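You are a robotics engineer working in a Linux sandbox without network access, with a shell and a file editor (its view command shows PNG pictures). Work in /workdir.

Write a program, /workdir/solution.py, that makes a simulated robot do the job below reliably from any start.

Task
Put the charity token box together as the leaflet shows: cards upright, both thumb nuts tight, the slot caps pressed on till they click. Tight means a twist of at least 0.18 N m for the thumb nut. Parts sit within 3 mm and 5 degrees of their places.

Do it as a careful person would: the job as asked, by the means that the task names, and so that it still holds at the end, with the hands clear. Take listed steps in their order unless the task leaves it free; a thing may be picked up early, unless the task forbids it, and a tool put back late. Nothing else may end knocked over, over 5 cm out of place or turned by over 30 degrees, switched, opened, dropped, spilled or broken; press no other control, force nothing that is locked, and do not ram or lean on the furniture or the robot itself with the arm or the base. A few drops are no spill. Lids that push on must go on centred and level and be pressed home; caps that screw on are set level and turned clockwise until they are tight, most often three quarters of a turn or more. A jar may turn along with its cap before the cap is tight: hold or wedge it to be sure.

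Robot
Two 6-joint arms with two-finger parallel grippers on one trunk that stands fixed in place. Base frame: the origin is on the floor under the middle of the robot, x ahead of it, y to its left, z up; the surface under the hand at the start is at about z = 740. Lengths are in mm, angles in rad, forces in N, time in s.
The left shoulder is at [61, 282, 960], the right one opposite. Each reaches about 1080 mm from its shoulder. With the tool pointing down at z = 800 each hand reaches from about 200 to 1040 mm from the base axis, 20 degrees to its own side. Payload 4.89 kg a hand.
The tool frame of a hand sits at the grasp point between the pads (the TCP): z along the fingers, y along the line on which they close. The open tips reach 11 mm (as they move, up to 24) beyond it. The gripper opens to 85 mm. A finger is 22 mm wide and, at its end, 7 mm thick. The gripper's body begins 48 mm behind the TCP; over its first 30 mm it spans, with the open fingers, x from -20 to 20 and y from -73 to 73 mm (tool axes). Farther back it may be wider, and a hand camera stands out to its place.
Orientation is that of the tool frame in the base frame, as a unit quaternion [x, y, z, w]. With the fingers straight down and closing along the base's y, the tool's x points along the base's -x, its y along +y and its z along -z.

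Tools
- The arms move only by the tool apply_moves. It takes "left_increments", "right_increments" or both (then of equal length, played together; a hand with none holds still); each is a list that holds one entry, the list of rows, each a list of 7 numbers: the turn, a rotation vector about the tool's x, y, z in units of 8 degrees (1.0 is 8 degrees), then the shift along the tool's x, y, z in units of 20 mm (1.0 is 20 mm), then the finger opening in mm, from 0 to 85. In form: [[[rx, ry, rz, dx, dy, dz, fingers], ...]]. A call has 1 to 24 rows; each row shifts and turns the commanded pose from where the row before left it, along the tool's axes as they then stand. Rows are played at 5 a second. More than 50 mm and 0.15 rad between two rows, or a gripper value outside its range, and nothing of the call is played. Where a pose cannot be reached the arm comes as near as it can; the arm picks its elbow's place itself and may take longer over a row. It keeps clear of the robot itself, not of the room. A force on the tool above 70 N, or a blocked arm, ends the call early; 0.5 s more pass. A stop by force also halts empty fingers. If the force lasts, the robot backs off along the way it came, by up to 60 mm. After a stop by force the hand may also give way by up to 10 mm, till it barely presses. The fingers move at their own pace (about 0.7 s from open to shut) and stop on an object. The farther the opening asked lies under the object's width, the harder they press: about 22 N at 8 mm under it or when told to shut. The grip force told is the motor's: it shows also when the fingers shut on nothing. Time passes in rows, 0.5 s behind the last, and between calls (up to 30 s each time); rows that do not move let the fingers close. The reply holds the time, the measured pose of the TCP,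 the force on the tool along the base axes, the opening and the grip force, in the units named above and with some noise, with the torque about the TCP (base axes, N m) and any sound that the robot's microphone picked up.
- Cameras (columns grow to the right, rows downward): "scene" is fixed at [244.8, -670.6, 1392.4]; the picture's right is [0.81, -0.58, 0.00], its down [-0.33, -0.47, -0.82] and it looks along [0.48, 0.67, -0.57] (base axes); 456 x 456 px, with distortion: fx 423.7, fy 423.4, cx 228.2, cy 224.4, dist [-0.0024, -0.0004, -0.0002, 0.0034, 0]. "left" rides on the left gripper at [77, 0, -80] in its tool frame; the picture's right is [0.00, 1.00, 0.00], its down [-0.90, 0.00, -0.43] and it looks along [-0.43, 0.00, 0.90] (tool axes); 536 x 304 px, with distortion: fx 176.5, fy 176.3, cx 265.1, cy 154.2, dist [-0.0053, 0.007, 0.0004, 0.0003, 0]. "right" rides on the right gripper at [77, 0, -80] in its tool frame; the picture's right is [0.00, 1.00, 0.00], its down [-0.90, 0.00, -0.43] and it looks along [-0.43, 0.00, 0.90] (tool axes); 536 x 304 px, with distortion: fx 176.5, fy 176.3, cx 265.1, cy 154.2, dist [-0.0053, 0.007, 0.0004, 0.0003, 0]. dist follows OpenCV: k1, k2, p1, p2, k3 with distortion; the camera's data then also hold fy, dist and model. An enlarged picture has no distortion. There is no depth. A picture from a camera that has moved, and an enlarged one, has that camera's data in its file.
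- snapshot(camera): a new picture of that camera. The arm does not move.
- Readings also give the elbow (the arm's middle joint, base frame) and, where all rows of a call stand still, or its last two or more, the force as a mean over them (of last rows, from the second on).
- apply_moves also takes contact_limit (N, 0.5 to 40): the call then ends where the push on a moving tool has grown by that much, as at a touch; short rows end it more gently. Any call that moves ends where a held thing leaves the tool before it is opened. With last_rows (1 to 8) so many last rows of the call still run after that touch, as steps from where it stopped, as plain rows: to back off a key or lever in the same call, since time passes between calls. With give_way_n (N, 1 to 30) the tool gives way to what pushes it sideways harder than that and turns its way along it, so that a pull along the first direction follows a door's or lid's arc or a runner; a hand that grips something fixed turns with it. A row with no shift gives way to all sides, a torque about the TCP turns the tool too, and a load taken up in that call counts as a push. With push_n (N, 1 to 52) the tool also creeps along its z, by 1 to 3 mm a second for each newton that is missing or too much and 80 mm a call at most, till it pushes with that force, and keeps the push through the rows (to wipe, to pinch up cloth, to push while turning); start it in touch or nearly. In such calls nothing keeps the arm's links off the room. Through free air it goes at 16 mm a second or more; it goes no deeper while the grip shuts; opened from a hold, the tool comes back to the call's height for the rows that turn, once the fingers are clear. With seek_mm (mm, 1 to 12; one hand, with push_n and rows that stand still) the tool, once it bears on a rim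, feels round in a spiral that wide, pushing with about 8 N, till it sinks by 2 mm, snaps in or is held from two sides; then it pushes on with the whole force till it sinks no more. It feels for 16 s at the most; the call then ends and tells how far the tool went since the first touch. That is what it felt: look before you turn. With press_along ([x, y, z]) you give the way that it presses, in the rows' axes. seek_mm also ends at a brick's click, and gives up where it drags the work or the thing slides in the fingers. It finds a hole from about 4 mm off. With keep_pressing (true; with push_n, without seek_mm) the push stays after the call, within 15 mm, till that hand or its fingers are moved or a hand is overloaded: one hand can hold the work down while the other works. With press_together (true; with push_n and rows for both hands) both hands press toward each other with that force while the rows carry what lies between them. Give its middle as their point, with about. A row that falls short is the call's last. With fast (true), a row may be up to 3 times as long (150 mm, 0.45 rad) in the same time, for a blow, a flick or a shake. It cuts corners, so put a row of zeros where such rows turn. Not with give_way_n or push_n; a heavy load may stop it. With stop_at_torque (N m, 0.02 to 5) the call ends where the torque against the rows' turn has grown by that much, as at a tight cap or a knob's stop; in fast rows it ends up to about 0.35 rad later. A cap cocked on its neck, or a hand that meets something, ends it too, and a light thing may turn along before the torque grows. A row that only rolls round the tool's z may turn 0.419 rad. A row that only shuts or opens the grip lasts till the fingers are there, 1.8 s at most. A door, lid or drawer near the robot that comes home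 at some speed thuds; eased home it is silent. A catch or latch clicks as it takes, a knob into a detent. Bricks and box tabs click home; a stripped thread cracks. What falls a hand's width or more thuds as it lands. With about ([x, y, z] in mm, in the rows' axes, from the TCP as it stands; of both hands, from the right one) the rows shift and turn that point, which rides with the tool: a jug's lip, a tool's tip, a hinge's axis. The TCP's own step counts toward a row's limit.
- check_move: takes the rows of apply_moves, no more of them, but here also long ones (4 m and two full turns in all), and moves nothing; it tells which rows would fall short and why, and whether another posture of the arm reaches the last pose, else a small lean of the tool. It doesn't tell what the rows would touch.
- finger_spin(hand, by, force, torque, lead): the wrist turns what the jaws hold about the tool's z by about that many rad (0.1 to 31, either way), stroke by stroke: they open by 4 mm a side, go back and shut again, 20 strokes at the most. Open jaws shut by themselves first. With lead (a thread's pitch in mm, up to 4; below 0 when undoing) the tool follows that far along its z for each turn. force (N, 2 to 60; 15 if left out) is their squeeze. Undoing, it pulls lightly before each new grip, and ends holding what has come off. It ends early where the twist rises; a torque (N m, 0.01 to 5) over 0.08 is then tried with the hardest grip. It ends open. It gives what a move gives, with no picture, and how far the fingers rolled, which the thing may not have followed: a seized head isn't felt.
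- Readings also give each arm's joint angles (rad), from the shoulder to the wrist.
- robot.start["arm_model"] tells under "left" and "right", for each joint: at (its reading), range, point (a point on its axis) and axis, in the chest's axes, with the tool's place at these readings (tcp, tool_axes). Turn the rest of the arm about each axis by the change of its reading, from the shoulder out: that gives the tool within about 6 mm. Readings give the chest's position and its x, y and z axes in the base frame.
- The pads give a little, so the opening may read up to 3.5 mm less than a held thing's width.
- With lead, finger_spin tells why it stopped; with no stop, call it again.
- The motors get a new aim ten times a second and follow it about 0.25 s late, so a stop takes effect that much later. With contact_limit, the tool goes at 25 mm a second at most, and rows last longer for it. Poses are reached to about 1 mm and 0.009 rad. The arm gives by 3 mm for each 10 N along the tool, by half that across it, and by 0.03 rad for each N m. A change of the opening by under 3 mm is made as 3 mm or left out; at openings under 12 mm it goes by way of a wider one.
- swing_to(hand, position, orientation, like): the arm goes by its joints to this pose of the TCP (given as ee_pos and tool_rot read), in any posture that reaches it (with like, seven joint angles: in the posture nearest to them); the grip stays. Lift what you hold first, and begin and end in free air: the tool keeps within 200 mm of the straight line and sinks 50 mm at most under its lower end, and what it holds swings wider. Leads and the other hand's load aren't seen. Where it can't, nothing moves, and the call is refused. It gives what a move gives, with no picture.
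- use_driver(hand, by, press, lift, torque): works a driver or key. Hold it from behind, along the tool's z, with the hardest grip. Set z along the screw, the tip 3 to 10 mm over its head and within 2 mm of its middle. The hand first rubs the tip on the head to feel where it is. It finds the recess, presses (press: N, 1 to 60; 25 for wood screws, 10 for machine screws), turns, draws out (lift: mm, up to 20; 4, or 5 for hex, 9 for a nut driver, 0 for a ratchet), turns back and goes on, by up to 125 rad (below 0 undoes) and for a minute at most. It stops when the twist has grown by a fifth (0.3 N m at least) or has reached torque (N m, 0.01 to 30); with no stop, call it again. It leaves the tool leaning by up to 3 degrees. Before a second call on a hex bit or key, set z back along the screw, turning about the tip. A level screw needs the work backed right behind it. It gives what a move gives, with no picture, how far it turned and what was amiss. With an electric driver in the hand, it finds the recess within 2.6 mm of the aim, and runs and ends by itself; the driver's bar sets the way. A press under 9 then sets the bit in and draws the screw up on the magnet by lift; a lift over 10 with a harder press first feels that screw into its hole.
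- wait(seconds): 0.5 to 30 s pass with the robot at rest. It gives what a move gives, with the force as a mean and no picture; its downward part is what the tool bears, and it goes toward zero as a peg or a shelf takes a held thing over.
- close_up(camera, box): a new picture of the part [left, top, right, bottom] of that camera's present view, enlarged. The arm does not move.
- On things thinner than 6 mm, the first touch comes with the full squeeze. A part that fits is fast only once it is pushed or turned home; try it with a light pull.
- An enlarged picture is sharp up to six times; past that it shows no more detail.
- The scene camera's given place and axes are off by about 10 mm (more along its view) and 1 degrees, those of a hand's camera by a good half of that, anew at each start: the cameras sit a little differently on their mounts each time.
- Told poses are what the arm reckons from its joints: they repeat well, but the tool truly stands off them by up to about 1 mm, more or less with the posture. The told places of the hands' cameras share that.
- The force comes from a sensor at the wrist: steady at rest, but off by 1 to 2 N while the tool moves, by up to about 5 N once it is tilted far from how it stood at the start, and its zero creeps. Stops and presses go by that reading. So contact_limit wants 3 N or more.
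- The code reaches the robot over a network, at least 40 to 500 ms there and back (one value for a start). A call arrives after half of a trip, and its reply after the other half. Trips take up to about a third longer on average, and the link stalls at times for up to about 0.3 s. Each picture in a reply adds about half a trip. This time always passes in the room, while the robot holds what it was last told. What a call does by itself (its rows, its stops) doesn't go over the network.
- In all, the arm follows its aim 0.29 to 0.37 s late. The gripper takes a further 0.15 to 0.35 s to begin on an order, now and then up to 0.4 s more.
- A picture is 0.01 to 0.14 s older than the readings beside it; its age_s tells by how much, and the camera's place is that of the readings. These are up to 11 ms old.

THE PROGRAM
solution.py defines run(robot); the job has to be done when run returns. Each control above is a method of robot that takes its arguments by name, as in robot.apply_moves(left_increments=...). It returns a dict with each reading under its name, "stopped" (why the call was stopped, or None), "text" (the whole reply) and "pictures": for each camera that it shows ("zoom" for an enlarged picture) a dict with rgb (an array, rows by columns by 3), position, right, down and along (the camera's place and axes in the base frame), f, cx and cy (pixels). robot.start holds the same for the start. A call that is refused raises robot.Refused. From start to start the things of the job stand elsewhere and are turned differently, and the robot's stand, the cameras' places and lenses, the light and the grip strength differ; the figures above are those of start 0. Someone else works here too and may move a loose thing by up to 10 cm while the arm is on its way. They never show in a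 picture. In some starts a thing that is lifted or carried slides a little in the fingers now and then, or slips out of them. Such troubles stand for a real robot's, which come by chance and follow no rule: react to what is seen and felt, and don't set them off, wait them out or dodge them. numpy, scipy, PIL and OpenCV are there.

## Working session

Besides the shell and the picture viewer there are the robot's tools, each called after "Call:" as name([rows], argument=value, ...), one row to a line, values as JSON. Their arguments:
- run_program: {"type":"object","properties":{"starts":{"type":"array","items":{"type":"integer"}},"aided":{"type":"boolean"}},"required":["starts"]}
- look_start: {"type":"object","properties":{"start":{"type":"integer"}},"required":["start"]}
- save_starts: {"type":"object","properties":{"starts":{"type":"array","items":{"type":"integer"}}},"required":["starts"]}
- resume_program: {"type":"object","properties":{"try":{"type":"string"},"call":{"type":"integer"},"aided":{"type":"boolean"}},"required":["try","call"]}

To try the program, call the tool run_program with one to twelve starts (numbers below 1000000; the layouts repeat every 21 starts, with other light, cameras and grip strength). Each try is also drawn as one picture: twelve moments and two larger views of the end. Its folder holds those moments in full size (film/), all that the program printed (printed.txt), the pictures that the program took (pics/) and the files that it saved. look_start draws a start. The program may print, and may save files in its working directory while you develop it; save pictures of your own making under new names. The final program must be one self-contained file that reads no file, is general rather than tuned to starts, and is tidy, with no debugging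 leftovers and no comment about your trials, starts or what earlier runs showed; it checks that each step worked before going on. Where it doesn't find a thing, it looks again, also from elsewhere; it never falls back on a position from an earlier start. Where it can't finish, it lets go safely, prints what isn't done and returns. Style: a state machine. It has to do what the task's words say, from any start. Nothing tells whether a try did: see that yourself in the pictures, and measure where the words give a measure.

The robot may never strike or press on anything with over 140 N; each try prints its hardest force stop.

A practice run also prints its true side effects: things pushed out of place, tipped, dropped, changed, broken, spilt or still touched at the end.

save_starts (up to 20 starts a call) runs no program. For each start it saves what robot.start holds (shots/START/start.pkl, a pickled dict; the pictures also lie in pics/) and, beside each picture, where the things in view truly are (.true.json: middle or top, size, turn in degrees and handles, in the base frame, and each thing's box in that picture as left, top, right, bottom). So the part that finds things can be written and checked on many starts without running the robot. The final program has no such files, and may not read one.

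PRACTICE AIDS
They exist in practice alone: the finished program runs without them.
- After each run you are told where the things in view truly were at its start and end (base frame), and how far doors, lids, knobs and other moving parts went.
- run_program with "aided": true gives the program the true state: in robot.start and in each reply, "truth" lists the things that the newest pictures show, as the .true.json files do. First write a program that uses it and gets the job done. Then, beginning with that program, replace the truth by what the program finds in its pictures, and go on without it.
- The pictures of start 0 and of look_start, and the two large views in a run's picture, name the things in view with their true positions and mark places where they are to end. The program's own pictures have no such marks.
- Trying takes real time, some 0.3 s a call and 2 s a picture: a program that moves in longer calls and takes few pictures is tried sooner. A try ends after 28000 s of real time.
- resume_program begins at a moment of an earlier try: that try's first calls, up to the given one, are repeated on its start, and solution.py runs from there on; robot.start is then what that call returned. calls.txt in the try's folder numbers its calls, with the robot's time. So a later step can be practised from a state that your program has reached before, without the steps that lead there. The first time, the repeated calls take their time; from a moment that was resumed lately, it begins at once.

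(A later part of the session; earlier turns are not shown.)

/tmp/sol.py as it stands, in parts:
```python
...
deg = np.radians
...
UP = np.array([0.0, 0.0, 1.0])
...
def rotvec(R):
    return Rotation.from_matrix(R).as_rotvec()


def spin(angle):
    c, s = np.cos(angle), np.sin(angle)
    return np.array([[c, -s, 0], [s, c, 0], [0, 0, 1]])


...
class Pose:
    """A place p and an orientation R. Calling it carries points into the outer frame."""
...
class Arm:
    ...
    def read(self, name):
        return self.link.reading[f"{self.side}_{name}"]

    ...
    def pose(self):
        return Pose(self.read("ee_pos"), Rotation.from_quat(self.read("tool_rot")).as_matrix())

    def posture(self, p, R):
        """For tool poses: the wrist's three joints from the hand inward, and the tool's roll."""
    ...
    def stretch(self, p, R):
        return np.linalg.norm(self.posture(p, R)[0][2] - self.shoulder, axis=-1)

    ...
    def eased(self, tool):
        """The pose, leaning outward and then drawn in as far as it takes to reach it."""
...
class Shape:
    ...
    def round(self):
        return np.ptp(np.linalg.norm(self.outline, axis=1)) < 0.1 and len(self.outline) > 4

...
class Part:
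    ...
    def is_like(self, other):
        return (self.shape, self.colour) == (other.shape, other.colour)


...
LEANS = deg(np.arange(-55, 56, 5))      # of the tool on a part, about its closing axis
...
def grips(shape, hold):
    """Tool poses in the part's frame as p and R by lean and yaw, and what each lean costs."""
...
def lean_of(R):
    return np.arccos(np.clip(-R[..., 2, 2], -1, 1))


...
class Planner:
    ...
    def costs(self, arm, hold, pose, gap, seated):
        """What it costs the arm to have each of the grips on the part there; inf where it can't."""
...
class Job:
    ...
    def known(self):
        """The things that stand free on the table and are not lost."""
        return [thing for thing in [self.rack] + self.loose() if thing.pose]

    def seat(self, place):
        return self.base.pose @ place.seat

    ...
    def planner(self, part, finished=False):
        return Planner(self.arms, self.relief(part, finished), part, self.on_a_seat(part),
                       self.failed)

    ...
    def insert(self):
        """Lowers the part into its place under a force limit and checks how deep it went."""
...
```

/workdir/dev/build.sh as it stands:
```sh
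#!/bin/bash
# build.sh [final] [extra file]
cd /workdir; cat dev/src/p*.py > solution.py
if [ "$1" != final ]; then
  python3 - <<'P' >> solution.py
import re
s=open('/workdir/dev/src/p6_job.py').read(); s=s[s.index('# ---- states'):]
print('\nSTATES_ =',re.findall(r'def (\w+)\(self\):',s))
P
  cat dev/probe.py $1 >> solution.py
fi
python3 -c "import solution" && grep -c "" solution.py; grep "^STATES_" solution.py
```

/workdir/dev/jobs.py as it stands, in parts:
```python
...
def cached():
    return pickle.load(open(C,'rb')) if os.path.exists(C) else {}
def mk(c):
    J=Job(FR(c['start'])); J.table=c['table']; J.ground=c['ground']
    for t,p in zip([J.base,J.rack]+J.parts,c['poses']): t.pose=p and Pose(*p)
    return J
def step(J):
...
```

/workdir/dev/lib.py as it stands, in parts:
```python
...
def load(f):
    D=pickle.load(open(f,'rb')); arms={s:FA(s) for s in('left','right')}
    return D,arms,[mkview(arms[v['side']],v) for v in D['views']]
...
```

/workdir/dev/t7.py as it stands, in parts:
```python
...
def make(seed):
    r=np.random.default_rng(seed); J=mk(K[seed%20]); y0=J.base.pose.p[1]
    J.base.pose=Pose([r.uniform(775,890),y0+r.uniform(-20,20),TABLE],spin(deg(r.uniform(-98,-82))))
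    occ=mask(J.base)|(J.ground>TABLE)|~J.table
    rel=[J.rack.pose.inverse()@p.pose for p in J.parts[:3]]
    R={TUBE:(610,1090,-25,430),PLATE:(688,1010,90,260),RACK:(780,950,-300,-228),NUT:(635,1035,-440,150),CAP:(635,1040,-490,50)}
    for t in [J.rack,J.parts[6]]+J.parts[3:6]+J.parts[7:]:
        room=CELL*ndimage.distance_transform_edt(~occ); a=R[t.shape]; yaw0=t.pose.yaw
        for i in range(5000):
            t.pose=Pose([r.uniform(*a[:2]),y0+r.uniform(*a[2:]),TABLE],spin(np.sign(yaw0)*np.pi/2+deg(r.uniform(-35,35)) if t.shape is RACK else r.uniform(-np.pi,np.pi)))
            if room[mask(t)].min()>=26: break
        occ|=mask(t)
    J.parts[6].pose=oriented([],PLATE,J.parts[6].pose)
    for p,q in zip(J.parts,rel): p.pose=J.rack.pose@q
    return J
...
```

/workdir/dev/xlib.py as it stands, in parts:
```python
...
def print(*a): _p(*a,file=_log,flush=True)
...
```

```bash
cd /workdir; cat dev/src/p4_vision.py
```

```text
# ------------------------------------------------------------------------------------ vision

CELL = 2.0      # side of a cell in maps of the table, whose rows run along y and columns along x
MAP_SIZE = (int((AREA[1] - AREA[0]) / CELL), int((AREA[3] - AREA[2]) / CELL))
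MAP_ORIGIN = np.array([AREA[0], AREA[2]])


def fill(image, corners, value):
    corners = np.clip(corners[hull(corners)], -1e4, 1e4)
    cv2.fillConvexPoly(image, np.int32(np.round(corners * 16)), value, shift=4)


def disc(radius):
    return cv2.getStructuringElement(cv2.MORPH_ELLIPSE, (2 * int(radius) + 1,) * 2)


def sample(image, pixels):
    pixels = np.float32(pixels)
    return cv2.remap(image, pixels[..., 0], pixels[..., 1], cv2.INTER_LINEAR,
                     borderMode=cv2.BORDER_REPLICATE)


class View:
    """An enlarged picture of a hand camera."""

    def __init__(self, arm, picture):
        self.arm, self.tool, self.opening = arm, arm.pose, arm.read("opening")
        self.rgb = np.float32(picture["rgb"])
        axes = np.transpose([picture["right"], picture["down"], picture["along"]])
        self.told = Pose(picture["position"], turn(rotvec(axes)))
        self.f = picture["f"]
        self.centre = np.array([picture["cx"], picture["cy"]]) - 0.5
        self.free = self.unhidden()
        self.tones = None

    @property
    def camera(self):
        return self.told @ self.arm.mount

    def project(self, points):
        rays = self.camera.inverse()(points)
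        return rays[..., :2] / np.maximum(rays[..., 2:], 1) * self.f + self.centre

    def scale(self, points):
        """Pixels to a millimetre at the points."""
        return self.f / np.maximum(self.camera.inverse()(points)[..., 2], 20)

    def shows(self, point):
        return sample(self.free, self.project(point)[None, None])[0, 0] > 0.9

    def unhidden(self):
        """1 where the picture is not taken up by the hand itself."""
        free = np.ones(self.rgb.shape[:2], np.float32)
        for ranges in finger_blocks(self.opening) + body_blocks(85)[:2]:
            fill(free, self.project(self.tool(block(*ranges))), 0)
        free[[0, -1]] = free[:, [0, -1]] = 0
        return cv2.erode(free, disc(3 + self.f / 100))

    def without(self, solids):
        """The same view with what the solids cover left out."""
        view, covered = copy(self), np.zeros_like(self.free)
        for corners in solids:
            fill(covered, self.project(corners), 1)
        view.free = self.free * (1 - cv2.dilate(covered, disc(5)))
        return view

    def from_above(self, image, height):
        """The image as a map of the level at that height."""
        axes = self.camera.R.T
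        origin = axes @ (np.r_[MAP_ORIGIN, height] - self.camera.p)
        lens = np.array([[self.f, 0, self.centre[0]], [0, self.f, self.centre[1]], [0, 0, 1]])
        return cv2.warpPerspective(image, lens @ np.c_[axes[:, :2] * CELL, origin], MAP_SIZE,
                                   flags=cv2.INTER_LINEAR | cv2.WARP_INVERSE_MAP)

    def mask(self, colour):
        """1 where the picture has the colour."""
        if self.tones is None:
            r, g, b = np.log(cv2.GaussianBlur(self.rgb, (0, 0), 1) + 6).transpose(2, 0, 1)
            tones = np.dstack([r - g, b - g, (r + g + b) / 3])
            spots = self.project(block(range(660, 1080, 8), range(-500, 560, 8), [TABLE]))[None]
            table = sample(tones, spots)[sample(self.free, spots) > 0.9]
            if len(table):
                warm = table[:, 0] - table[:, 1]
                tones -= np.median(table[abs(warm - np.percentile(warm, 70)) < 0.06], axis=0)
            self.tones = tones.transpose(2, 0, 1)
        mask = np.uint8(COLOURS[colour][0](*self.tones))
        if colour in ("clear", "white"):    # the table shows through tubes and the plate's holes
            mask = cv2.morphologyEx(cv2.morphologyEx(mask, cv2.MORPH_OPEN, disc(1)),
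                                    cv2.MORPH_CLOSE, disc(self.f / 14))
        return np.float32(mask)

    def trace(self, contour, pose):
        """The contour's points in sight, their outward normals and how many points it has."""
        corners = contour.points
        if not contour.face:
            corners = corners[hull(self.project(pose(corners)))]
        corners = np.r_[corners, corners[:1]]
        pixels = self.project(pose(corners))
        sides = np.diff(pixels, axis=0)
        lengths = np.linalg.norm(sides, axis=1) + 1e-9
        run = np.r_[0, np.cumsum(lengths)]
        count = int(np.clip(run[-1] / 5, 8, 300))
        at = (np.arange(count) + 0.5) * run[-1] / count
        side = np.searchsorted(run, at) - 1
        share = ((at - run[side]) / lengths[side])[:, None]
        points = corners[side] * (1 - share) + corners[side + 1] * share
        winding = np.sign(cv2.contourArea(np.float32(pixels), oriented=True))
        normals = sides[side, ::-1] * [1, -1] / lengths[side, None] * winding * contour.sign
        view = self if contour.beside is None else self.without([pose(contour.beside)])
        seen = sample(view.free, self.project(pose(points))[None])[0] > 0.9
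        if contour.face:
            sight = pose.inverse()(self.camera.p) - points
            seen &= contour.face * sight[:, 2] > 0.25 * np.linalg.norm(sight, axis=1)
        return points[seen], normals[seen], count

    def edges(self, pixels, normals, tint, reach):
        """Where the tint falls off along each normal within reach, and whether it does."""
        offsets = np.arange(-np.ceil(reach) - 4, np.ceil(reach) + 4.1, 0.5)
        lines = pixels[:, None] + offsets[:, None] * normals[:, None]
        aside = (normals[:, ::-1] * [1.3, -1.3])[:, None]
        profile = np.mean([sample(self.rgb, lines + k * aside) for k in (-1, 0, 1)], axis=0)
        fall = -8 * ndimage.gaussian_filter1d(np.log(profile + 6) @ tint, 2.5, axis=1, order=1)
        each = np.arange(len(pixels))
        near = np.where(abs(offsets) <= reach, 1 - 0.5 * (offsets / reach) ** 2, 0)
        rough = np.argmax(np.sqrt(np.maximum(fall, 0)) * near, axis=1)
        slope = ndimage.gaussian_filter1d(profile, 2, axis=1, order=1)
        change = np.einsum("nsc,nc->ns", slope, slope[each, rough])
        window = abs(np.arange(len(offsets)) - rough[:, None]) <= 4
        peak = np.clip(np.argmax(np.where(window, change, -np.inf), axis=1), 1, len(offsets) - 2)
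        before, top, after = (change[each, peak + k] for k in (-1, 0, 1))
        bend = np.minimum(before - 2 * top + after, -1e-9)
        shift = offsets[peak] + np.clip(0.25 * (before - after) / bend, -0.5, 0.5)
        found = (fall[each, rough] > 0.22) & (top >= before) & (top >= after)
        return pixels + shift[:, None] * normals, found


SURE = 0.5                                      # share of matching contour that confirms a fit
ON_TABLE = (30, 30, 0.05, 1e-4, 1e-4, 0.3)      # how far shifts and turns may be off in a fit
FREE = (10, 10, 10, 0.3, 0.3, 0.3)


def level(shift):
    """The slack for a level part of the box whose ends may be off by that much."""
    return shift, shift, 0.05, 1e-4, 1e-4, shift / 150


def fit(views, shape, colour, guess, reach, slack=ON_TABLE, frame=None, calibrate=None):
    """Moves the guess till the shape's contours lie on the pictures' edges.

    The edges are sought up to `reach` mm away. `slack` holds the spread of the guess along and
    about the axes of `frame`. With an arm as `calibrate`, its camera's mount is fitted as well.
    Returns the pose and the share of the contours in sight that found an edge.
    """
    frame = frame or Pose(guess.p)
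    slack = np.r_[slack, [15, 15, 15, 0.02, 0.02, 0.02] if calibrate else []]
    local, mount = frame.inverse() @ guess, calibrate.mount if calibrate else None

    def posed(x):
        change = x * slack
        if calibrate:
            calibrate.mount = mount @ Pose(change[6:9], turn(change[9:]))
        return frame @ Pose(change[:3], turn(change[3:6])) @ local

    def misses(x):
        pose = posed(x)
        return np.concatenate([np.sum((view.project(pose(points)) - edges) * normals, axis=1)
                               for view, points, edges, normals in matches])

    x = np.zeros(len(slack))
    for distance in (reach, reach, reach / 2, reach / 4, 0, 0):
        pose, matches, found, scales, whole = posed(x), [], [], [], 0
        for view in views:
            traces = [view.trace(contour, pose) for contour in shape.contours]
            if any(len(points) for points, _, _ in traces):
                whole += sum(count for _, _, count in traces)
            for contour, (points, normals, _) in zip(shape.contours, traces):
                if len(points):
                    scale = view.scale(pose(points))
                    edges, good = view.edges(view.project(pose(points)), normals,
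                                             contour.tint or COLOURS[colour][1],
                                             np.clip(distance * scale.mean(), 3, 50))
                    matches.append((view, points, edges, normals))
                    found.append(good)
                    scales.append(scale)
        if not matches:
            return guess, 0.0
        found, scales = np.concatenate(found), np.concatenate(scales)
        spread = np.hypot(0.5, 0.2 * scales)
        for width in (distance / 2, distance / 4, distance / 8):
            miss = misses(x)
            slopes = np.transpose([misses(x + 1e-3 * e) - miss for e in np.eye(len(x))]) / 1e-3
            weight = found / (1 + (miss / np.hypot(spread, width * scales)) ** 2) ** 2
            weighted = slopes.T * weight / (2 * spread) ** 2
            x -= np.linalg.solve(weighted @ slopes + np.eye(len(x)), weighted @ miss + x)
    return posed(x), np.sum(found & (abs(misses(x)) < 2.5 * spread)) / max(len(found), 0.3 * whole)


def footprint(views, colour, heights):
    """A map of where the views show the colour at all the heights, and one of what they see."""
    hits = seen = 0
    for view in views:
        mask = view.mask(colour)
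        visible = np.min([view.from_above(view.free, z) for z in heights], axis=0) > 0.9
        hits += visible * np.min([view.from_above(mask, z) for z in heights], axis=0)
        seen += visible
    return np.float32(hits / np.maximum(seen, 1)), np.float32(seen > 0)


def table_top(views):
    """A map of the table top."""
    bare = np.uint8(footprint(views, "table", [TABLE])[0] > 0.6)
    labels, count = ndimage.label(cv2.morphologyEx(bare, cv2.MORPH_OPEN, disc(4)))
    table = np.zeros_like(bare)
    if count:
        largest = 1 + np.argmax(np.bincount(labels.ravel())[1:])
        fill(table, np.argwhere(labels == largest)[:, ::-1], 1)
    return table > 0


def likely_places(views, on_table, shape, colour, count=6):
    """The places on the table where the colour best fills the shape's outline, best first."""
    low = max(shape.rest + 0.2 * shape.height, 20 * (shape is CARD))
    hits, seen = footprint(views, colour, TABLE + np.array([low, shape.rest + 0.9 * shape.height]))
    radius = np.linalg.norm(shape.outline, axis=1).max()
    half = int(radius / CELL) + 8
    left, top, width, height = cv2.boundingRect(np.uint8(on_table & (hits > 0.3)))
    if not width:
        return []
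    corner = np.maximum([left - 8, top - 8], 0)
    crop = np.s_[corner[1]:top + height + 8, corner[0]:left + width + 8]
    hits, seen = (hits * on_table)[crop], seen[crop]
    yaws = [0.0] if shape.round else np.linspace(0, np.pi, 30, endpoint=False)
    best, best_yaw = np.zeros(hits.shape), np.zeros(hits.shape)
    for yaw in yaws:
        inside = np.zeros((2 * half + 1,) * 2, np.uint8)
        fill(inside, shape.outline @ spin(yaw)[:2, :2].T / CELL + half, 1)
        around = cv2.dilate(inside, disc(6)) - cv2.dilate(inside, disc(2))
        means = []
        for stencil in (np.float32(inside), np.float32(around)):
            total, sight = (cv2.filter2D(image, -1, stencil / stencil.sum(),
                                         borderType=cv2.BORDER_CONSTANT) for image in (hits, seen))
            means.append(total / np.maximum(sight, 0.7))
        score = means[0] - means[1]
        best_yaw[score > best] = yaw
        best = np.maximum(best, score)
    places = []
    while len(places) < count and best.max() > 0.15:
        row, column = np.unravel_index(np.argmax(best), best.shape)
        middle = MAP_ORIGIN + CELL * (corner + [column, row])
        places.append(Pose([*middle, TABLE + shape.rest], spin(best_yaw[row, column])))
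        cv2.circle(best, (int(column), int(row)), int(min(1.2 * radius, 50) / CELL), 0, -1)
    return places


def darkness(views, pose, points):
    """How dark the views are where they see these points of a part."""
    spots = [(view, view.project(pose(points))[None]) for view in views]
    return -np.average([sample(view.rgb, at).max(axis=-1) for view, at in spots],
                       weights=[sample(view.free, at) + 1e-6 for view, at in spots])


def print_on_top(views, pose):
    """How much more print a card shows where its text should be than where it should be blank."""
    heights, ink = [24, 26, 28, 37, 39, 41, *range(7, 18, 2)], 0
    for view in views:
        sight = pose.inverse()(view.camera.p)
        facing = sight[1] / np.linalg.norm(sight)
        lines = block(range(-17, 18), [2 * np.sign(facing)], heights).reshape(35, -1, 3)
        at = view.project(pose(lines))
        steps = np.abs(np.diff(np.log(sample(view.rgb, at) + 6), axis=0)).sum(axis=-1)
        ink += abs(facing) * np.sum(steps * sample(view.free, at)[1:], axis=0)
    return ink[:6].sum() - ink[6:].sum()


def oriented(views, shape, pose):
    """The pose, turned so that the shape's slots or print lie where the pictures show them."""
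    if shape is CAP:
        slot = block(range(-14, 15, 2), [0], [CAP.height * (pose.R[2, 2] > 0)])
        rating, turns = partial(darkness, points=slot), np.outer(deg(range(0, 180, 4)), UP)
    elif shape is BASE:
        slots = block(np.add.outer([*ROW.values()], range(-20, 21, 4)).flat, [CARD_LINE], [RIM - 2])
        rating, turns = partial(darkness, points=slots), [0 * UP, np.pi * UP]
    elif shape is CARD:
        rating, turns = print_on_top, np.outer(range(4), [0, np.pi / 2, 0])
    elif shape is PLATE:    # its ends look alike: the one to the far right is taken for the right
        rating, turns = lambda _, way: way.R[0, 0] - way.R[1, 0], [0 * UP, np.pi * UP]
    else:
        return pose
    return max((pose @ shape.turned(by) for by in turns), key=partial(rating, views))


def find(views, table, shape, colour):
    """All the poses at which the views show such a part standing on the table, surest first."""
    found = []
    for guess in likely_places(views, table, shape, colour):
        pose, _ = fit(views, shape, colour, guess, 10)
        pose = pose if shape is CARD else oriented(views, shape, pose)
        found.append(fit(views, shape, colour, pose, 3))
    return [pose for pose, support in sorted(found, key=lambda f: -f[1]) if support >= SURE]


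def refit(views, part, reach):
    """The part's pose and its support, where it has at most been pushed a little."""
    endless = part.shape.ways == ANY_YAW and abs(part.pose.R[2, 2]) > 0.9
    return fit(views, part.shape, part.colour, part.pose, reach,
               (*ON_TABLE[:5], 1e-4 if endless else 0.3), Pose(part.middle))


def patches(views, where, part, height):
    """The patches of the part's colour at a height: their places and the share of its size."""
    hits = footprint(views, part.colour, [height + 10])[0] * where
    labels, count = ndimage.label(cv2.morphologyEx(np.uint8(hits > 0.25), cv2.MORPH_OPEN, disc(1)))
    numbers = range(1, count + 1)
    girth = np.sqrt(cv2.contourArea(np.float32(part.shape.outline)))
    size = 0.8 * part.shape.height * girth / CELL ** 2
    return [(np.r_[MAP_ORIGIN + CELL * np.flip(middle), height], area / size)
            for middle, area in zip(ndimage.center_of_mass(hits ** 3, labels, numbers),
                                    ndimage.sum(hits ** 2, labels, numbers)) if area > 0.1 * size]


def tumbled(views, shape, colour, near, seed):
    """The pose near a point, at any attitude, that best fills the colour's patches."""
    random, count = np.random.default_rng(seed), 2400
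    rim = shape.corners[::4 if shape.round else 1] - shape.middle
    points = np.r_[0.95 * rim, 0.8 * rim, 0.5 * rim]
    masks = [cv2.GaussianBlur((2 * view.mask(colour) - 1) * view.free, (0, 0), 2) for view in views]
    p = near + random.uniform([-25, -25, 0], [25, 25, 60], (count, 3))
    R = Rotation.from_quat(random.normal(size=(count, 4))).as_matrix()
    if shape is PLATE:
        R = turn(np.outer(random.uniform(0, np.pi, count), UP))
    for scatter in np.geomspace(12, 1, 9):
        world = points @ R.transpose(0, 2, 1) + p[:, None]
        score = 0
        for view, mask in zip(views, masks):
            pixels = view.project(world)
            about = (pixels - pixels.mean(axis=1, keepdims=True)) / view.scale(p)[:, None, None]
            area = np.sqrt(np.abs(np.linalg.det(about.transpose(0, 2, 1) @ about)))
            score = score + area * sample(mask, pixels).mean(axis=1)
        score[world[..., 2].min(axis=1) < TABLE - 3] = -np.inf
        best = np.argsort(-score)[np.arange(count) % 80]
        noise = random.normal(size=(2, count, 3)) * np.linspace(0, scatter, count)[:, None]
        p = p[best] + noise[0] / 2
        R = turn(noise[1] / np.linalg.norm(rim, axis=1).max()) @ R[best]
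    return Pose(p[0], R[0]) @ Pose(-shape.middle)


def settled(shape, pose):
    """The pose, laid squarely on the table where it nearly lies so."""
    ups = [UP] + ([pose.R[2] * [1, 1, 0]] if shape.round else [*np.eye(3)[:2]])
    by = min((swing(pose.R @ up * side, UP) for up in ups for side in (1, -1) if up @ up > 0.5),
             key=np.linalg.norm)
    level = pose @ shape.turned(by @ pose.R)
    gap = level(shape.corners)[:, 2].min() - TABLE
    return level.raised(-gap) if np.linalg.norm(by) < deg(6) and gap < 2.5 else pose


def find_fallen(views, table, shape, colour, near):
    """The pose of a part near a point however it lies, and its support."""
    guesses = find(views, table, shape, colour)[:1]
    for seed in range(2):
        rough = tumbled(views, shape, colour, near, seed)
        ways = [rough, rough @ shape.turned([np.pi, 0, 0])]
        if shape not in (NUT, CAP):     # the others' contours are the same either way up
            ways = [min(ways, key=lambda way: way.tilt)]
        if shape.round:
            ways += [way @ shape.turned(swing(UP, np.sign(way.R[2, 2]) * way.R[2])) for way in ways]
        guesses += ways
    found = []
    for pose in guesses:
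        for reach in (8, 3):
            pose, support = fit(views, shape, colour, oriented(views, shape, pose), reach, FREE,
                                Pose(pose(shape.middle)))
        sunk = pose(shape.corners)[:, 2].min() < TABLE - 4
        found.append((settled(shape, pose), support - 0.2 * sunk))
    return max(found, key=lambda f: f[1])
```

```bash
cd /workdir/dev; cat jobs.py; cat t8.py; nproc; python3 - <<'E'
import sys; sys.path.insert(0,'/workdir/dev')
from jobs import *
K=cached()
for n in K:
    J=mk(K[n]); print(n, J.base.pose.p[:2].round(), round(np.degrees(J.base.pose.yaw)), 'rack',J.rack.pose.p[:2].round(), round(np.degrees(J.rack.pose.yaw)), 'plate', J.parts[6].pose.p[:2].round(), round(np.degrees(J.parts[6].pose.yaw)), (J.parts[6].pose.p-J.base.pose.p)[:2].round())
E
```

```text
"cache of detected layouts for offline planning"
import sys,os; sys.path.insert(0,'/workdir/dev')
from t2 import *
C='/workdir/dev/jobs.pkl'
def cached():
    return pickle.load(open(C,'rb')) if os.path.exists(C) else {}
def mk(c):
    J=Job(FR(c['start'])); J.table=c['table']; J.ground=c['ground']
    for t,p in zip([J.base,J.rack]+J.parts,c['poses']): t.pose=p and Pose(*p)
    return J
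def step(J):
    "one plan, carried out in thought"
    t0=time.time(); st=J.choose()
    if st.__name__!='locate': return None,' => '+st.__name__
    p=J.plan; t=p.part.pose@p.grip; lean=np.degrees(lean_of(t.R)); J.arm=p.arm
    out=f" {p.place.name.split()[0 if p.part.shape is TUBE else -1][:3] if p.place else 'RELAY:'+p.part.colour+'%.0f'%np.degrees(p.goal.tilt)}{p.arm.side[0].upper()}{lean:.0f}({p.cost:.0f}{',%.0fs'%(time.time()-t0) if time.time()-t0>3 else ''})"
    if p.place: p.place.part=p.part; p.place.done=True
    p.part.pose=p.goal@p.turn
    return p,out
if __name__=='__main__':
    K=cached()
    for f in sorted(glob.glob(sys.argv[1])):
        n=int(f.split('start')[1].split('/')[0])%21
        if n in K: continue
        J=job(f); st=dict(J.link.reading); st['pictures']={s:dict(rgb=np.zeros((304,536,1),np.uint8),**{k:v for k,v in st['pictures'][s].items() if k!='rgb'}) for s in('left','right')}
        K[n]=dict(start=st,table=J.table,ground=J.ground,poses=[t.pose and (t.pose.p,t.pose.R) for t in [J.base,J.rack]+J.parts])
    pickle.dump(K,open(C,'wb')); print(sorted(K))
import sys; sys.path.insert(0,'/workdir/dev')
from t7 import *
ims=[]
for n in eval(sys.argv[1]):
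    J=make(n) if n>=0 else mk(K[-n])
    im=cv2.cvtColor(np.uint8(np.where(J.table,230,150)-(J.relief(None).heights-TABLE)**.5*12),cv2.COLOR_GRAY2RGB)
    im=np.ascontiguousarray(im.transpose(1,0,2)[::-1,::-1][:,60:700]); im=cv2.resize(im,None,fx=.6,fy=.6,interpolation=cv2.INTER_AREA)
    cv2.putText(im,str(n),(5,20),0,.7,(255,0,0),2); ims.append(im)
    print(n,'base',J.base.pose.p[:2].round(),'plate',J.parts[6].pose.p[:2].round(),round(np.degrees(J.parts[6].pose.yaw)),'rack',J.rack.pose.p[:2].round())
sheet(ims,'/workdir/view/v.png',3)
2
4 [790. -33.] -89 rack [ 912. -317.] 173 plate [917.  73.] -81 [127. 106.]
5 [831. 208.] -85 rack [858. -71.] 2 plate [687. 341.] -89 [-144.  134.]
8 [855.  95.] -93 rack [ 891. -199.] 18 plate [866. 304.] 1 [ 11. 208.]
12 [789. -15.] -97 rack [ 751. -255.] 17 plate [670. 289.] -82 [-119.  303.]
13 [776.  86.] -89 rack [ 890. -171.] 6 plate [839. 337.] -7 [ 63. 251.]
19 [819.  59.] -95 rack [ 938. -193.] 172 plate [1008.  156.] -101 [188.  97.]
0 [797.   7.] -90 rack [ 949. -248.] 29 plate [773. 216.] -3 [-24. 209.]
2 [798. 115.] -84 rack [ 917. -129.] 159 plate [755. 312.] 7 [-43. 197.]
6 [794.  44.] -92 rack [ 863. -187.] -1 plate [943. 140.] -77 [150.  96.]
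14 [794.  53.] -96 rack [ 830. -193.] 170 plate [883. 276.] -16 [ 89. 223.]
16 [785.  11.] -87 rack [ 828. -223.] 9 plate [951. 155.] -80 [166. 144.]
1 [818.  48.] -97 rack [ 841. -198.] 170 plate [868. 245.] -5 [ 50. 197.]
10 [785. 160.] -88 rack [825. -78.] 21 plate [864. 387.] 2 [ 79. 226.]
9 [867. -25.] -94 rack [ 832. -260.] 146 plate [903. 182.] -2 [ 36. 207.]
3 [826. -34.] -92 rack [ 846. -315.] 146 plate [803. 171.] 0 [-23. 205.]
11 [815.  25.] -90 rack [ 833. -213.] 166 plate [859. 229.] 1 [ 44. 204.]
15 [885. -28.] -95 rack [ 917. -287.] 3 plate [885. 205.] 1 [  0. 233.]
18 [821. -28.] -89 rack [ 790. -256.] 6 plate [796. 219.] 10 [-25. 247.]
7 [837. -59.] -96 rack [ 825. -301.] 154 plate [843. 192.] -1 [  7. 251.]
17 [826.  17.] -95 rack [ 780. -281.] 2 plate [845. 222.] -5 [ 19. 205.]
```

```bash
cd /workdir/dev; rm -rf src_v4; cp -r src src_v4; cat ed.py; python3 - <<'E'
s=open('t7.py').read()
s=s.replace("spin(np.sign(yaw0)*np.pi/2+deg(r.uniform(-35,35))","spin(np.round(yaw0/np.pi)*np.pi+deg(r.uniform(-35,35))")
open('t7.py','w').write(s)
E
cat t6.py; ./build.sh; time python3 t7.py "range(120)" 2>&1 | tail -30
```

```text
def sub(f,a,b):
    f='/workdir/dev/src/'+f if not f.startswith('/') else f
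    s=open(f).read(); assert s.count(a)==1,(f,a,s.count(a)); open(f,'w').write(s.replace(a,b))
def cut(f,a,b,new):
    "replace from marker a up to (not including) marker b"
    f='/workdir/dev/src/'+f if not f.startswith('/') else f
    s=open(f).read(); i=s.index(a); j=s.index(b,i) if b else len(s); open(f,'w').write(s[:i]+new+s[j:])
"plans for all cached layouts"
import sys; sys.path.insert(0,'/workdir/dev')
from jobs import *
from multiprocessing import Pool
K=cached()
def one(n):
    J=mk(K[n]); o=''
    for i in range(24):
        p,s=step(J); o+=s+('E' if p and p.part.shape is CARD and p.hold.width>4 else 'H' if p and p.hold.width==20 else '')
        if not p: break
    return f'{n}{o}'
for r in Pool(4).imap(one,sorted(K)): print(r)
1791
STATES_ = ['survey', 'calibrate', 'take_stock', 'choose', 'locate', 'inspect', 'scan', 'search', 'pick', 'carry', 'set_down', 'align', 'insert', 'tighten', 'unscrew', 'check', 'straighten', 'press', 'reverse_plate', 'finish']
4  carR0(9) carR0(8) carR0(9) tubR5(14) tubL15(23) tubL5(13) = ...> scan
7  carR0(9) carR0(9) carR0(9) tubR0(8) tubL5(17) => scan ...
24  carR0(9) carR0(8) carR0(20) tubR0(8) tubL0(7) tubL0(8) => s ...can
35  carR0(14) carR0(9) carR0(13) tubL15(26) RELAY:clear0L45(53) ... tubL0(8) => scan
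51  carR10(25) carR0(9) carR5(18) tubR5(13) tubL10(18) tubL5(13 ...) => scan
68  carR10(21) carR0(13) => scan ...
106  carR15(24) carR0(9) carR0(9) tubR5(13) tubL10(19) tubL5(14) ... => scan
ok 113
real	5m39.912s
user	11m8.163s
sys	0m3.071s
```

```bash
cd /workdir/dev; python3 t8.py "[4,7,24,35,51,68,106]"
```

```text
4 base [883. -33.] plate [863. 210.] -8 rack [ 794. -289.]
7 base [847. -43.] plate [960. 192.] -35 rack [ 818. -337.]
24 base [813. -37.] plate [969.  72.] -93 rack [ 866. -293.]
35 base [814. -29.] plate [979. 201.] -121 rack [ 941. -321.]
51 base [883.  17.] plate [895. 260.] 12 rack [ 818. -218.]
68 base [831. 109.] plate [993. 278.] -68 rack [ 886. -135.]
106 base [888.  26.] plate [855. 252.] 16 rack [ 835. -242.]
```

View /workdir/view/v.png

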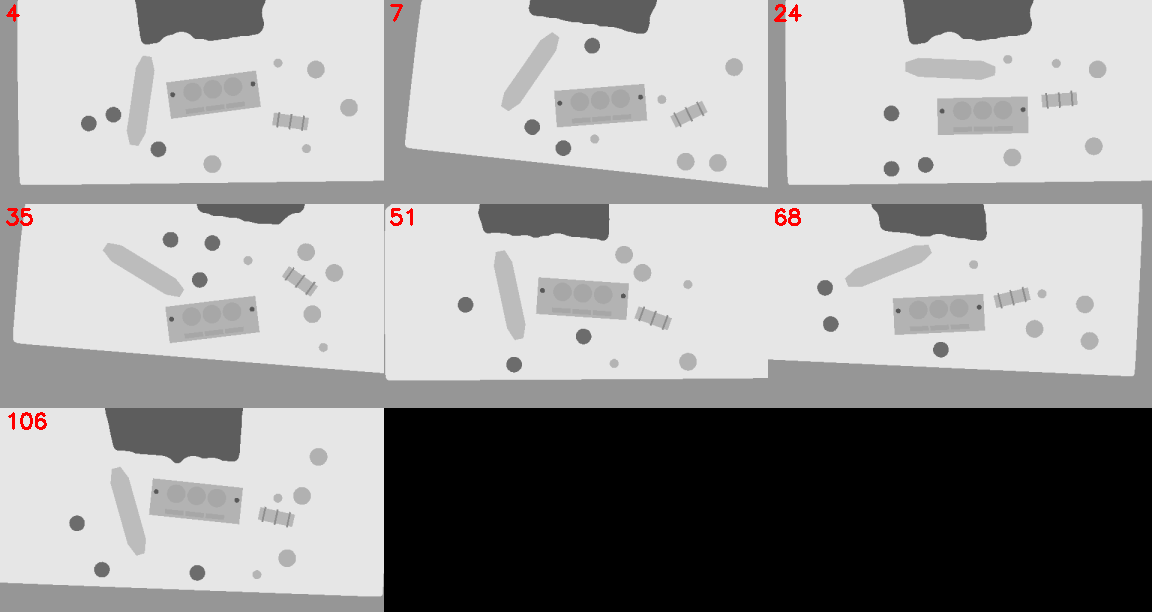

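```bash
cd /workdir/dev; cat > t9.py <<'E'
import sys; sys.path.insert(0,'/workdir/dev')
from t7 import *
def dbg(n):
    J=make(n); o=f'{n}:'
    for i in range(30):
        pl=J.planner(J.parts[6]); 
        if not J.places[6].part: o+=f"\n   plate picks {[(a.side[0],h.width,h.offset,int(np.isfinite(c).sum())) for (a,h),c in pl.picks.items()]}"
        poses=[p.pose for p in J.parts]
        p,s=step(J); o+=s
        if not p: break
    for p,q in zip(J.parts,poses): p.pose=q
    o+='\n  stuck at '+J.place.name
    for part in J.known():
        if part.is_like(J.place):
            pl=J.planner(part)
            o+=f"\n  picks {[(a.side[0],h.width,h.offset,[(round(np.degrees(LEANS[i])),int(k)) for i,k in np.argwhere(np.isfinite(c))][:8]) for (a,h),c in pl.picks.items()]}"
            o+=f"\n  leave {[(a.side[0],h.width,h.offset,[(round(np.degrees(LEANS[i])),int(k)) for i,k in np.argwhere(np.isfinite(pl.costs(a,h,J.seat(J.place),h.parting,True)))][:8]) for a in J.arms for h in part.shape.holds]}"
    return o
for o in Pool(2).imap(dbg,eval(sys.argv[1])): print(o)
E
python3 t9.py "[4,7,24,35,51,68,106]"
```

```text
4:
   plate picks [('l', 61, 0.0, 5), ('l', 20, 34, 11), ('l', 20, -34, 15), ('r', 20, 34, 2), ('r', 20, -34, 2)] carR0(9)
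   plate picks [('l', 61, 0.0, 5), ('l', 20, 34, 11), ('l', 20, -34, 14), ('r', 20, 34, 2), ('r', 20, -34, 1)] carR0(8)
   plate picks [('l', 61, 0.0, 5), ('l', 20, 34, 11), ('l', 20, -34, 14), ('r', 20, 34, 2), ('r', 20, -34, 1)] carR0(9)
   plate picks [('l', 61, 0.0, 5), ('l', 20, 34, 11), ('l', 20, -34, 14), ('r', 20, 34, 2), ('r', 20, -34, 1)] tubR5(14)
   plate picks [('l', 61, 0.0, 5), ('l', 20, 34, 11), ('l', 20, -34, 14), ('r', 20, 34, 2), ('r', 20, -34, 1)] tubL15(23)
   plate picks [('l', 61, 0.0, 5), ('l', 20, 34, 11), ('l', 20, -34, 14), ('r', 20, 34, 2), ('r', 20, -34, 1)] tubL5(13)
   plate picks [('l', 61, 0.0, 13), ('l', 20, 34, 28), ('l', 20, -34, 31), ('r', 20, 34, 2), ('r', 20, -34, 1)] => scan
  stuck at top plate
  picks [('l', 61, 0.0, [(-15, 0), (-10, 0), (-5, 0), (0, 0), (5, 0), (10, 0), (15, 0), (20, 0)]), ('l', 20, 34, [(-55, 0), (-50, 0), (-45, 0), (-40, 0), (-35, 0), (-35, 1), (-30, 0), (-30, 1)]), ('l', 20, -34, [(-55, 0), (-50, 0), (-45, 0), (-40, 0), (-35, 0), (-30, 0), (-25, 0), (-20, 0)]), ('r', 20, 34, [(-35, 1), (-30, 1)]), ('r', 20, -34, [(30, 0)])]
  leave [('l', 61, 0.0, []), ('l', 20, 34, []), ('l', 20, -34, []), ('r', 61, 0.0, []), ('r', 20, 34, []), ('r', 20, -34, [])]
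7:
   plate picks [('l', 61, 0.0, 20), ('l', 20, 34, 8), ('l', 20, -34, 6)] carR0(9)
   plate picks [('l', 61, 0.0, 20), ('l', 20, 34, 8), ('l', 20, -34, 6)] carR0(9)
   plate picks [('l', 61, 0.0, 20), ('l', 20, 34, 8), ('l', 20, -34, 6)] carR0(9)
   plate picks [('l', 61, 0.0, 20), ('l', 20, 34, 8), ('l', 20, -34, 6)] tubR0(8)
   plate picks [('l', 61, 0.0, 20), ('l', 20, 34, 8), ('l', 20, -34, 6)] tubL5(17)
   plate picks [('l', 61, 0.0, 20), ('l', 20, 34, 8), ('l', 20, -34, 6)] => scan
  stuck at tube behind the blue card
  picks []
  leave [('l', 50, 0.0, [(-15, 10), (-15, 11), (-15, 12), (-15, 13), (-15, 14), (-15, 15), (-15, 21), (-15, 22)]), ('l', 50, 0.0, []), ('r', 50, 0.0, [(-15, 0), (-15, 1), (-15, 15), (-15, 16), (-15, 21), (-15, 22), (-15, 23), (-10, 0)]), ('r', 50, 0.0, [])]
24:
   plate picks [('l', 20, 34, 3), ('r', 20, 34, 1), ('r', 20, -34, 3)] carR0(9)
   plate picks [('l', 20, 34, 3), ('r', 20, 34, 1), ('r', 20, -34, 3)] carR0(8)
   plate picks [('l', 20, 34, 3), ('r', 20, 34, 1), ('r', 20, -34, 3)] carR0(20)
   plate picks [('l', 20, 34, 3), ('r', 20, 34, 1), ('r', 20, -34, 3)] tubR0(8)
   plate picks [('l', 20, 34, 3), ('r', 20, 34, 1), ('r', 20, -34, 2)] tubL0(7)
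   plate picks [('l', 20, 34, 3), ('r', 20, 34, 1), ('r', 20, -34, 2)] tubL0(8)
   plate picks [] => scan
  stuck at top plate
  picks []
  leave [('l', 61, 0.0, [(-20, 1), (-15, 1), (-10, 1), (-5, 1), (0, 0), (0, 1), (5, 0), (10, 0)]), ('l', 20, 34, []), ('l', 20, -34, []), ('r', 61, 0.0, [(-20, 0), (-15, 0), (-15, 1), (-10, 0), (-10, 1), (-5, 0), (-5, 1), (0, 0)]), ('r', 20, 34, []), ('r', 20, -34, [])]
35:
   plate picks [('l', 61, 0.0, 6), ('l', 20, 34, 19), ('l', 20, -34, 18)] carR0(14)
   plate picks [('l', 61, 0.0, 6), ('l', 20, 34, 19), ('l', 20, -34, 18)] carR0(9)
   plate picks [('l', 61, 0.0, 6), ('l', 20, 34, 19), ('l', 20, -34, 18)] carR0(13)
   plate picks [('l', 61, 0.0, 6), ('l', 20, 34, 19), ('l', 20, -34, 18)] tubL15(26)
   plate picks [('l', 61, 0.0, 6), ('l', 20, 34, 19), ('l', 20, -34, 18)] RELAY:clear0L45(53)
   plate picks [('l', 61, 0.0, 6), ('l', 20, 34, 19), ('l', 20, -34, 18)] tubL0(8)
   plate picks [('l', 61, 0.0, 6), ('l', 20, 34, 19), ('l', 20, -34, 18)] => scan
  stuck at tube behind the blue card
  picks []
  leave [('l', 50, 0.0, [(-15, 0), (-15, 1), (-15, 8), (-15, 9), (-15, 10), (-15, 11), (-15, 12), (-15, 13)]), ('l', 50, 0.0, []), ('r', 50, 0.0, [(-15, 0), (-15, 1), (-15, 2), (-15, 13), (-15, 14), (-15, 15), (-15, 16), (-15, 21)]), ('r', 50, 0.0, [])]
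51:
   plate picks [('l', 61, 0.0, 11), ('l', 20, 34, 16), ('l', 20, -34, 12)] carR10(25)
   plate picks [('l', 61, 0.0, 11), ('l', 20, 34, 16), ('l', 20, -34, 12)] carR0(9)
   plate picks [('l', 61, 0.0, 11), ('l', 20, 34, 16), ('l', 20, -34, 12)] carR5(18)
   plate picks [('l', 61, 0.0, 11), ('l', 20, 34, 16), ('l', 20, -34, 12)] tubR5(13)
   plate picks [('l', 61, 0.0, 11), ('l', 20, 34, 16), ('l', 20, -34, 12)] tubL10(18)
   plate picks [('l', 61, 0.0, 13), ('l', 20, 34, 16), ('l', 20, -34, 12)] tubL5(13)
   plate picks [('l', 61, 0.0, 13), ('l', 20, 34, 28), ('l', 20, -34, 24)] => scan
  stuck at top plate
  picks [('l', 61, 0.0, [(-15, 0), (-10, 0), (-5, 0), (0, 0), (5, 0), (10, 0), (15, 0), (20, 0)]), ('l', 20, 34, [(-55, 0), (-50, 0), (-45, 0), (-40, 0), (-35, 0), (-30, 0), (-25, 0), (-20, 0)]), ('l', 20, -34, [(-55, 0), (-50, 0), (-45, 0), (-40, 0), (-35, 0), (-30, 0), (-25, 0), (-20, 0)])]
  leave [('l', 61, 0.0, []), ('l', 20, 34, []), ('l', 20, -34, []), ('r', 61, 0.0, []), ('r', 20, 34, []), ('r', 20, -34, [])]
68:
   plate picks [('l', 61, 0.0, 14), ('l', 20, 34, 11), ('l', 20, -34, 11)] carR10(21)
   plate picks [('l', 61, 0.0, 14), ('l', 20, 34, 11), ('l', 20, -34, 10)] carR0(13)
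   plate picks [('l', 61, 0.0, 14), ('l', 20, 34, 11), ('l', 20, -34, 10)] => scan
  stuck at red card
  picks [('l', 4, 0.0, [(-55, 1), (-50, 1), (-45, 1), (-40, 1), (-35, 1), (-30, 1), (30, 0), (35, 0)]), ('r', 4, 0.0, [(30, 0), (35, 0), (40, 0), (45, 0), (50, 0), (55, 0)]), ('r', 50, 0, [(30, 1), (35, 1), (40, 1), (45, 1), (50, 1), (55, 1)]), ('r', 50, 0, [(-55, 1), (-50, 1), (-45, 1)])]
  leave [('l', 4, 0.0, [(-25, 0), (-25, 1), (-20, 0), (-20, 1), (-15, 0), (-15, 1), (-10, 0), (-10, 1)]), ('l', 50, 0, []), ('l', 50, 0, []), ('l', 50, 0, []), ('l', 50, 0, []), ('r', 4, 0.0, [(-25, 0), (-20, 0), (-20, 1), (-15, 0), (-15, 1), (-10, 0), (-10, 1), (-5, 0)]), ('r', 50, 0, []), ('r', 50, 0, []), ('r', 50, 0, []), ('r', 50, 0, [])]
106:
   plate picks [('l', 61, 0.0, 12), ('l', 20, 34, 20), ('l', 20, -34, 22)] carR15(24)
   plate picks [('l', 61, 0.0, 12), ('l', 20, 34, 20), ('l', 20, -34, 19)] carR0(9)
   plate picks [('l', 61, 0.0, 12), ('l', 20, 34, 20), ('l', 20, -34, 19)] carR0(9)
   plate picks [('l', 61, 0.0, 12), ('l', 20, 34, 20), ('l', 20, -34, 19)] tubR5(13)
   plate picks [('l', 61, 0.0, 12), ('l', 20, 34, 20), ('l', 20, -34, 19), ('r', 61, 0.0, 2)] tubL10(19)
   plate picks [('l', 61, 0.0, 14), ('l', 20, 34, 20), ('l', 20, -34, 19), ('r', 61, 0.0, 2)] tubL5(14)
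   plate picks [('l', 61, 0.0, 14), ('l', 20, 34, 28), ('l', 20, -34, 28), ('r', 61, 0.0, 2)] => scan
  stuck at top plate
  picks [('l', 61, 0.0, [(-20, 0), (-15, 0), (-10, 0), (-5, 0), (0, 0), (5, 0), (10, 0), (15, 0)]), ('l', 20, 34, [(-55, 0), (-50, 0), (-45, 0), (-40, 0), (-35, 0), (-35, 1), (-30, 0), (-30, 1)]), ('l', 20, -34, [(-55, 0), (-50, 0), (-45, 0), (-40, 0), (-35, 0), (-30, 0), (-25, 0), (-20, 0)]), ('r', 61, 0.0, [(40, 0), (45, 0)])]
  leave [('l', 61, 0.0, []), ('l', 20, 34, []), ('l', 20, -34, []), ('r', 61, 0.0, []), ('r', 20, 34, []), ('r', 20, -34, [])]
```

```bash
cd /workdir/dev; cat > t10.py <<'E'
import sys; sys.path.insert(0,'/workdir/dev')
from t7 import *
for n in (-15,-9,-8,4,51,106):
    J=make(n) if n>=0 else mk(K[-n])
    print(n,J.base.pose.p.round(),round(np.degrees(J.base.pose.yaw)))
    for i in (6,7,8,10):
        pl=J.places[i]; pose=J.seat(pl); sh=pl.shape
        p,R,_=grips(sh,sh.holds[0]); ok=lean_of(R)<=sh.lean; p,R=pose(p),pose.R@R
        o=''
        for a in J.arms:
            s0=a.stretch(p,R); s=np.maximum(s0,a.stretch(p+(12+sh.entry)*UP,R)); roll=abs(a.posture(p,R)[1])
            m=np.where(ok&(roll<=a.ROLL),s,np.inf); k=np.unravel_index(m.argmin(),m.shape)
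            t=Pose(p[k]+(12+sh.entry)*UP,R[k]); e=a.eased(t)
            o+=f" {a.side} min {m.min():.0f} (seat {s0[k]:.0f}) lean {np.degrees(LEANS[k[0]]):.0f} ease {np.degrees(np.linalg.norm(rotvec(e.R@t.R.T))):.1f};"
        print('   ',pl.name,o)
E
python3 t10.py; grep -h "== top plate" /workdir/runs/023*/log.txt; for d in /workdir/runs/023*; do python3 -c "
import pickle,sys
d=pickle.load(open('$d/data.pkl','rb')); print('$d',d['start']['chest position'],[ (t['centre'],t['yaw']) for t in d['start'].get('truth',[]) if 'base' in t['name']])"; done
```

```text
-15 [885. -28. 740.] -95
    top plate  left min 833 (seat 826) lean -20 ease 5.0; right min 798 (seat 791) lean -20 ease 0.0;
    left thumb nut  left min 825 (seat 820) lean 0 ease 3.0; right min 916 (seat 911) lean 0 ease 25.0;
    right thumb nut  left min 929 (seat 924) lean 0 ease 28.5; right min 786 (seat 780) lean 0 ease 0.0;
    yellow cap  left min 798 (seat 794) lean 15 ease 0.0; right min 772 (seat 768) lean 15 ease 0.0;
-9 [867. -25. 740.] -94
    top plate  left min 814 (seat 807) lean -20 ease 1.0; right min 784 (seat 777) lean -20 ease 0.0;
    left thumb nut  left min 806 (seat 800) lean 0 ease 0.0; right min 901 (seat 896) lean 0 ease 21.0;
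    right thumb nut  left min 915 (seat 910) lean 0 ease 25.0; right min 772 (seat 767) lean 0 ease 0.0;
    yellow cap  left min 781 (seat 778) lean 15 ease 0.0; right min 757 (seat 753) lean 15 ease 0.0;
-8 [855.  95. 740.] -93
    top plate  left min 762 (seat 755) lean -20 ease 0.0; right min 823 (seat 816) lean -20 ease 3.0;
    left thumb nut  left min 758 (seat 752) lean 0 ease 0.0; right min 958 (seat 954) lean 0 ease 38.5;
    right thumb nut  left min 844 (seat 838) lean 0 ease 7.0; right min 807 (seat 801) lean 0 ease 0.0;
    yellow cap  left min 719 (seat 716) lean 15 ease 0.0; right min 805 (seat 802) lean 15 ease 0.0;
4 [883. -33. 740.] -82
    top plate  left min 814 (seat 808) lean -20 ease 1.0; right min 815 (seat 808) lean -20 ease 1.0;
    left thumb nut  left min 798 (seat 792) lean 0 ease 0.0; right min 890 (seat 885) lean 0 ease 18.0;
    right thumb nut  left min 952 (seat 947) lean 0 ease 36.0; right min 812 (seat 806) lean 0 ease 0.0;
    yellow cap  left min 797 (seat 794) lean 15 ease 0.0; right min 770 (seat 766) lean 15 ease 0.0;
51 [883.  17. 740.] -94
    top plate  left min 814 (seat 807) lean -20 ease 0.5; right min 814 (seat 807) lean -20 ease 0.5;
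    left thumb nut  left min 808 (seat 802) lean 0 ease 0.0; right min 937 (seat 933) lean 0 ease 31.0;
    right thumb nut  left min 905 (seat 900) lean 0 ease 22.0; right min 800 (seat 795) lean 0 ease 0.0;
    yellow cap  left min 776 (seat 773) lean 15 ease 0.0; right min 790 (seat 787) lean 15 ease 0.0;
106 [888.  26. 740.] -96
    top plate  left min 819 (seat 812) lean -20 ease 2.0; right min 818 (seat 811) lean -20 ease 1.5;
    left thumb nut  left min 814 (seat 809) lean 0 ease 0.5; right min 949 (seat 944) lean 0 ease 35.0;
    right thumb nut  left min 900 (seat 895) lean 0 ease 21.0; right min 803 (seat 797) lean 0 ease 0.0;
    yellow cap  left min 777 (seat 773) lean 15 ease 0.0; right min 798 (seat 794) lean 15 ease 0.0;
== top plate from [838.65 336.25 740.02] left lean 0/0 w 61 cost 23 cpu 0.1
== top plate from [ 820.24 -380.07  740.  ] right lean 15/15 w 61 cost 88 cpu 0.0
== top plate from [699.76 179.88 740.  ] left lean 15/15 w 61 cost 47 cpu 0.1
== top plate from [760.27 220.15 740.  ] right lean 15/15 w 61 cost 76 cpu 0.1
== top plate from [687.44 340.39 740.01] left lean 15/15 w 61 cost 47 cpu 0.1
== top plate from [849.78 210.38 856.  ] left lean 15/15 w 61 cost 85 cpu 0.0
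== top plate from [ 820.07 -380.03  740.  ] right lean 15/15 w 61 cost 63 cpu 0.0
== top plate from [760.43 219.95 740.  ] right lean 15/15 w 61 cost 76 cpu 0.0
== top plate from [800.06 199.77 740.  ] right lean 15/15 w 61 cost 75 cpu 0.1
== top plate from [740.66 120.04 740.  ] right lean 15/15 w 61 cost 51 cpu 0.1
/workdir/runs/023_start13 [0.0, 0.0, 960.0] []
/workdir/runs/023_start15 [-0.1, -0.3, 959.9] []
/workdir/runs/023_start17 [0.1, -0.0, 959.9] [([826.0, 18.0, 809.0], -95.0)]
/workdir/runs/023_start36 [-0.1, -0.1, 960.0] []
/workdir/runs/023_start5 [-0.1, -0.2, 960.1] [([831.0, 208.0, 809.0], -85.0)]
/workdir/runs/023_start57 [0.2, -0.2, 959.7] [([885.0, -28.0, 809.0], -95.0)]
/workdir/runs/023_start78 [0.1, -0.0, 960.1] []
/workdir/runs/023_start9 [-0.0, -0.1, 960.0] []
```

```bash
cd /workdir; ls runs | cut -c1-3 | uniq -c | tr '\n' ' '; python3 - <<'E'
import glob,re,numpy as np
for f in sorted(glob.glob('/workdir/runs/0*/log.txt')):
    st=None
    for l in open(f):
        m=re.match(r'  \[(\w+)\] #\d+ t=([\d.]+)',l)
        if m: st=m.groups()
        m=re.match(r'    MOVED (\w+ \w+) \[(.*?)\] -> \[(.*?)\]',l)
        if m:
            a,b=(np.array(x.split(),float) for x in m.groups()[1:])
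            if np.linalg.norm(a-b)>12: print(f.split('/')[-2],st,m.group(1),a[:2].round(),(b-a)[:2].round())
E
```

```text
      1 002       1 003       1 005       1 006       3 007       3 008       1 009       1 010       1 011       1 012       2 013       6 014       1 015       2 016      12 017       6 018      10 019      10 020      11 021       8 022       8 023 017_start11 ('search', '513.5') NUT black [963. -47.] [-44. -90.]
018_start21 ('locate', '146.8') CARD yellow [ 888. -282.] [ -7. -16.]
018_start21 ('locate', '185.9') CARD yellow [ 881. -298.] [-18.  29.]
018_start21 ('locate', '194.6') CARD yellow [ 863. -268.] [ 55. 129.]
018_start21 ('locate', '230.5') CARD yellow [ 918. -140.] [-11.  15.]
018_start21 ('locate', '380.9') CARD yellow [ 906. -124.] [11. 24.]
018_start21 ('locate', '380.9') NUT black [691. -65.] [ 8. 53.]
018_start23 ('locate', '120.3') CARD blue [ 880. -106.] [-20.  10.]
018_start23 ('locate', '159.0') CARD blue [860. -96.] [39.  8.]
018_start23 ('locate', '197.3') CARD yellow [ 871. -151.] [-18.  14.]
018_start23 ('locate', '197.3') CARD red [872. -87.] [-84. -52.]
018_start27 ('locate', '148.9') CARD yellow [ 762. -225.] [ -47. -110.]
018_start27 ('locate', '185.1') CARD blue [ 771. -169.] [-53. -63.]
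018_start27 ('locate', '185.1') CARD yellow [ 715. -335.] [ 36. 107.]
018_start27 ('locate', '231.7') CARD yellow [ 752. -228.] [-50. -89.]
018_start27 ('locate', '231.7') CARD red [619. -35.] [ -2. -29.]
018_start27 ('locate', '231.7') NUT black [ 642. -274.] [ 9. 96.]
018_start27 ('locate', '273.9') CARD blue [ 718. -232.] [58. 42.]
018_start27 ('locate', '273.9') NUT black [ 650. -178.] [112. -83.]
018_start27 ('locate', '318.7') CARD yellow [ 701. -317.] [82. 94.]
018_start27 ('locate', '356.8') CAP red [787. 141.] [  5. -19.]
018_start27 ('locate', '429.6') CAP red [796. 121.] [-19.  10.]
018_start33 ('locate', '222.1') CARD red [ 815. -218.] [-30.  36.]
018_start33 ('locate', '301.7') NUT black [746. -24.] [   8. -272.]
018_start35 ('locate', '111.7') CARD blue [ 901. -177.] [-25.  -0.]
018_start35 ('locate', '268.2') CARD blue [ 873. -179.] [34. 27.]
018_start35 ('locate', '268.2') NUT black [912.  84.] [-184. -214.]
018_start37 ('locate', '448.7') CAP blue [675. -35.] [-51. -16.]
019_start6 ('search', '544.7') NUT black [873. -87.] [-2. -2.]
020_start16 ('locate', '912.8') RACK black [ 828. -224.] [301. 299.]
023_start78 ('locate', '230.2') CAP red [760.  15.] [  5. -16.]
023_start78 ('locate', '264.8') PLATE white [885. 205.] [ -2. -15.]
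```

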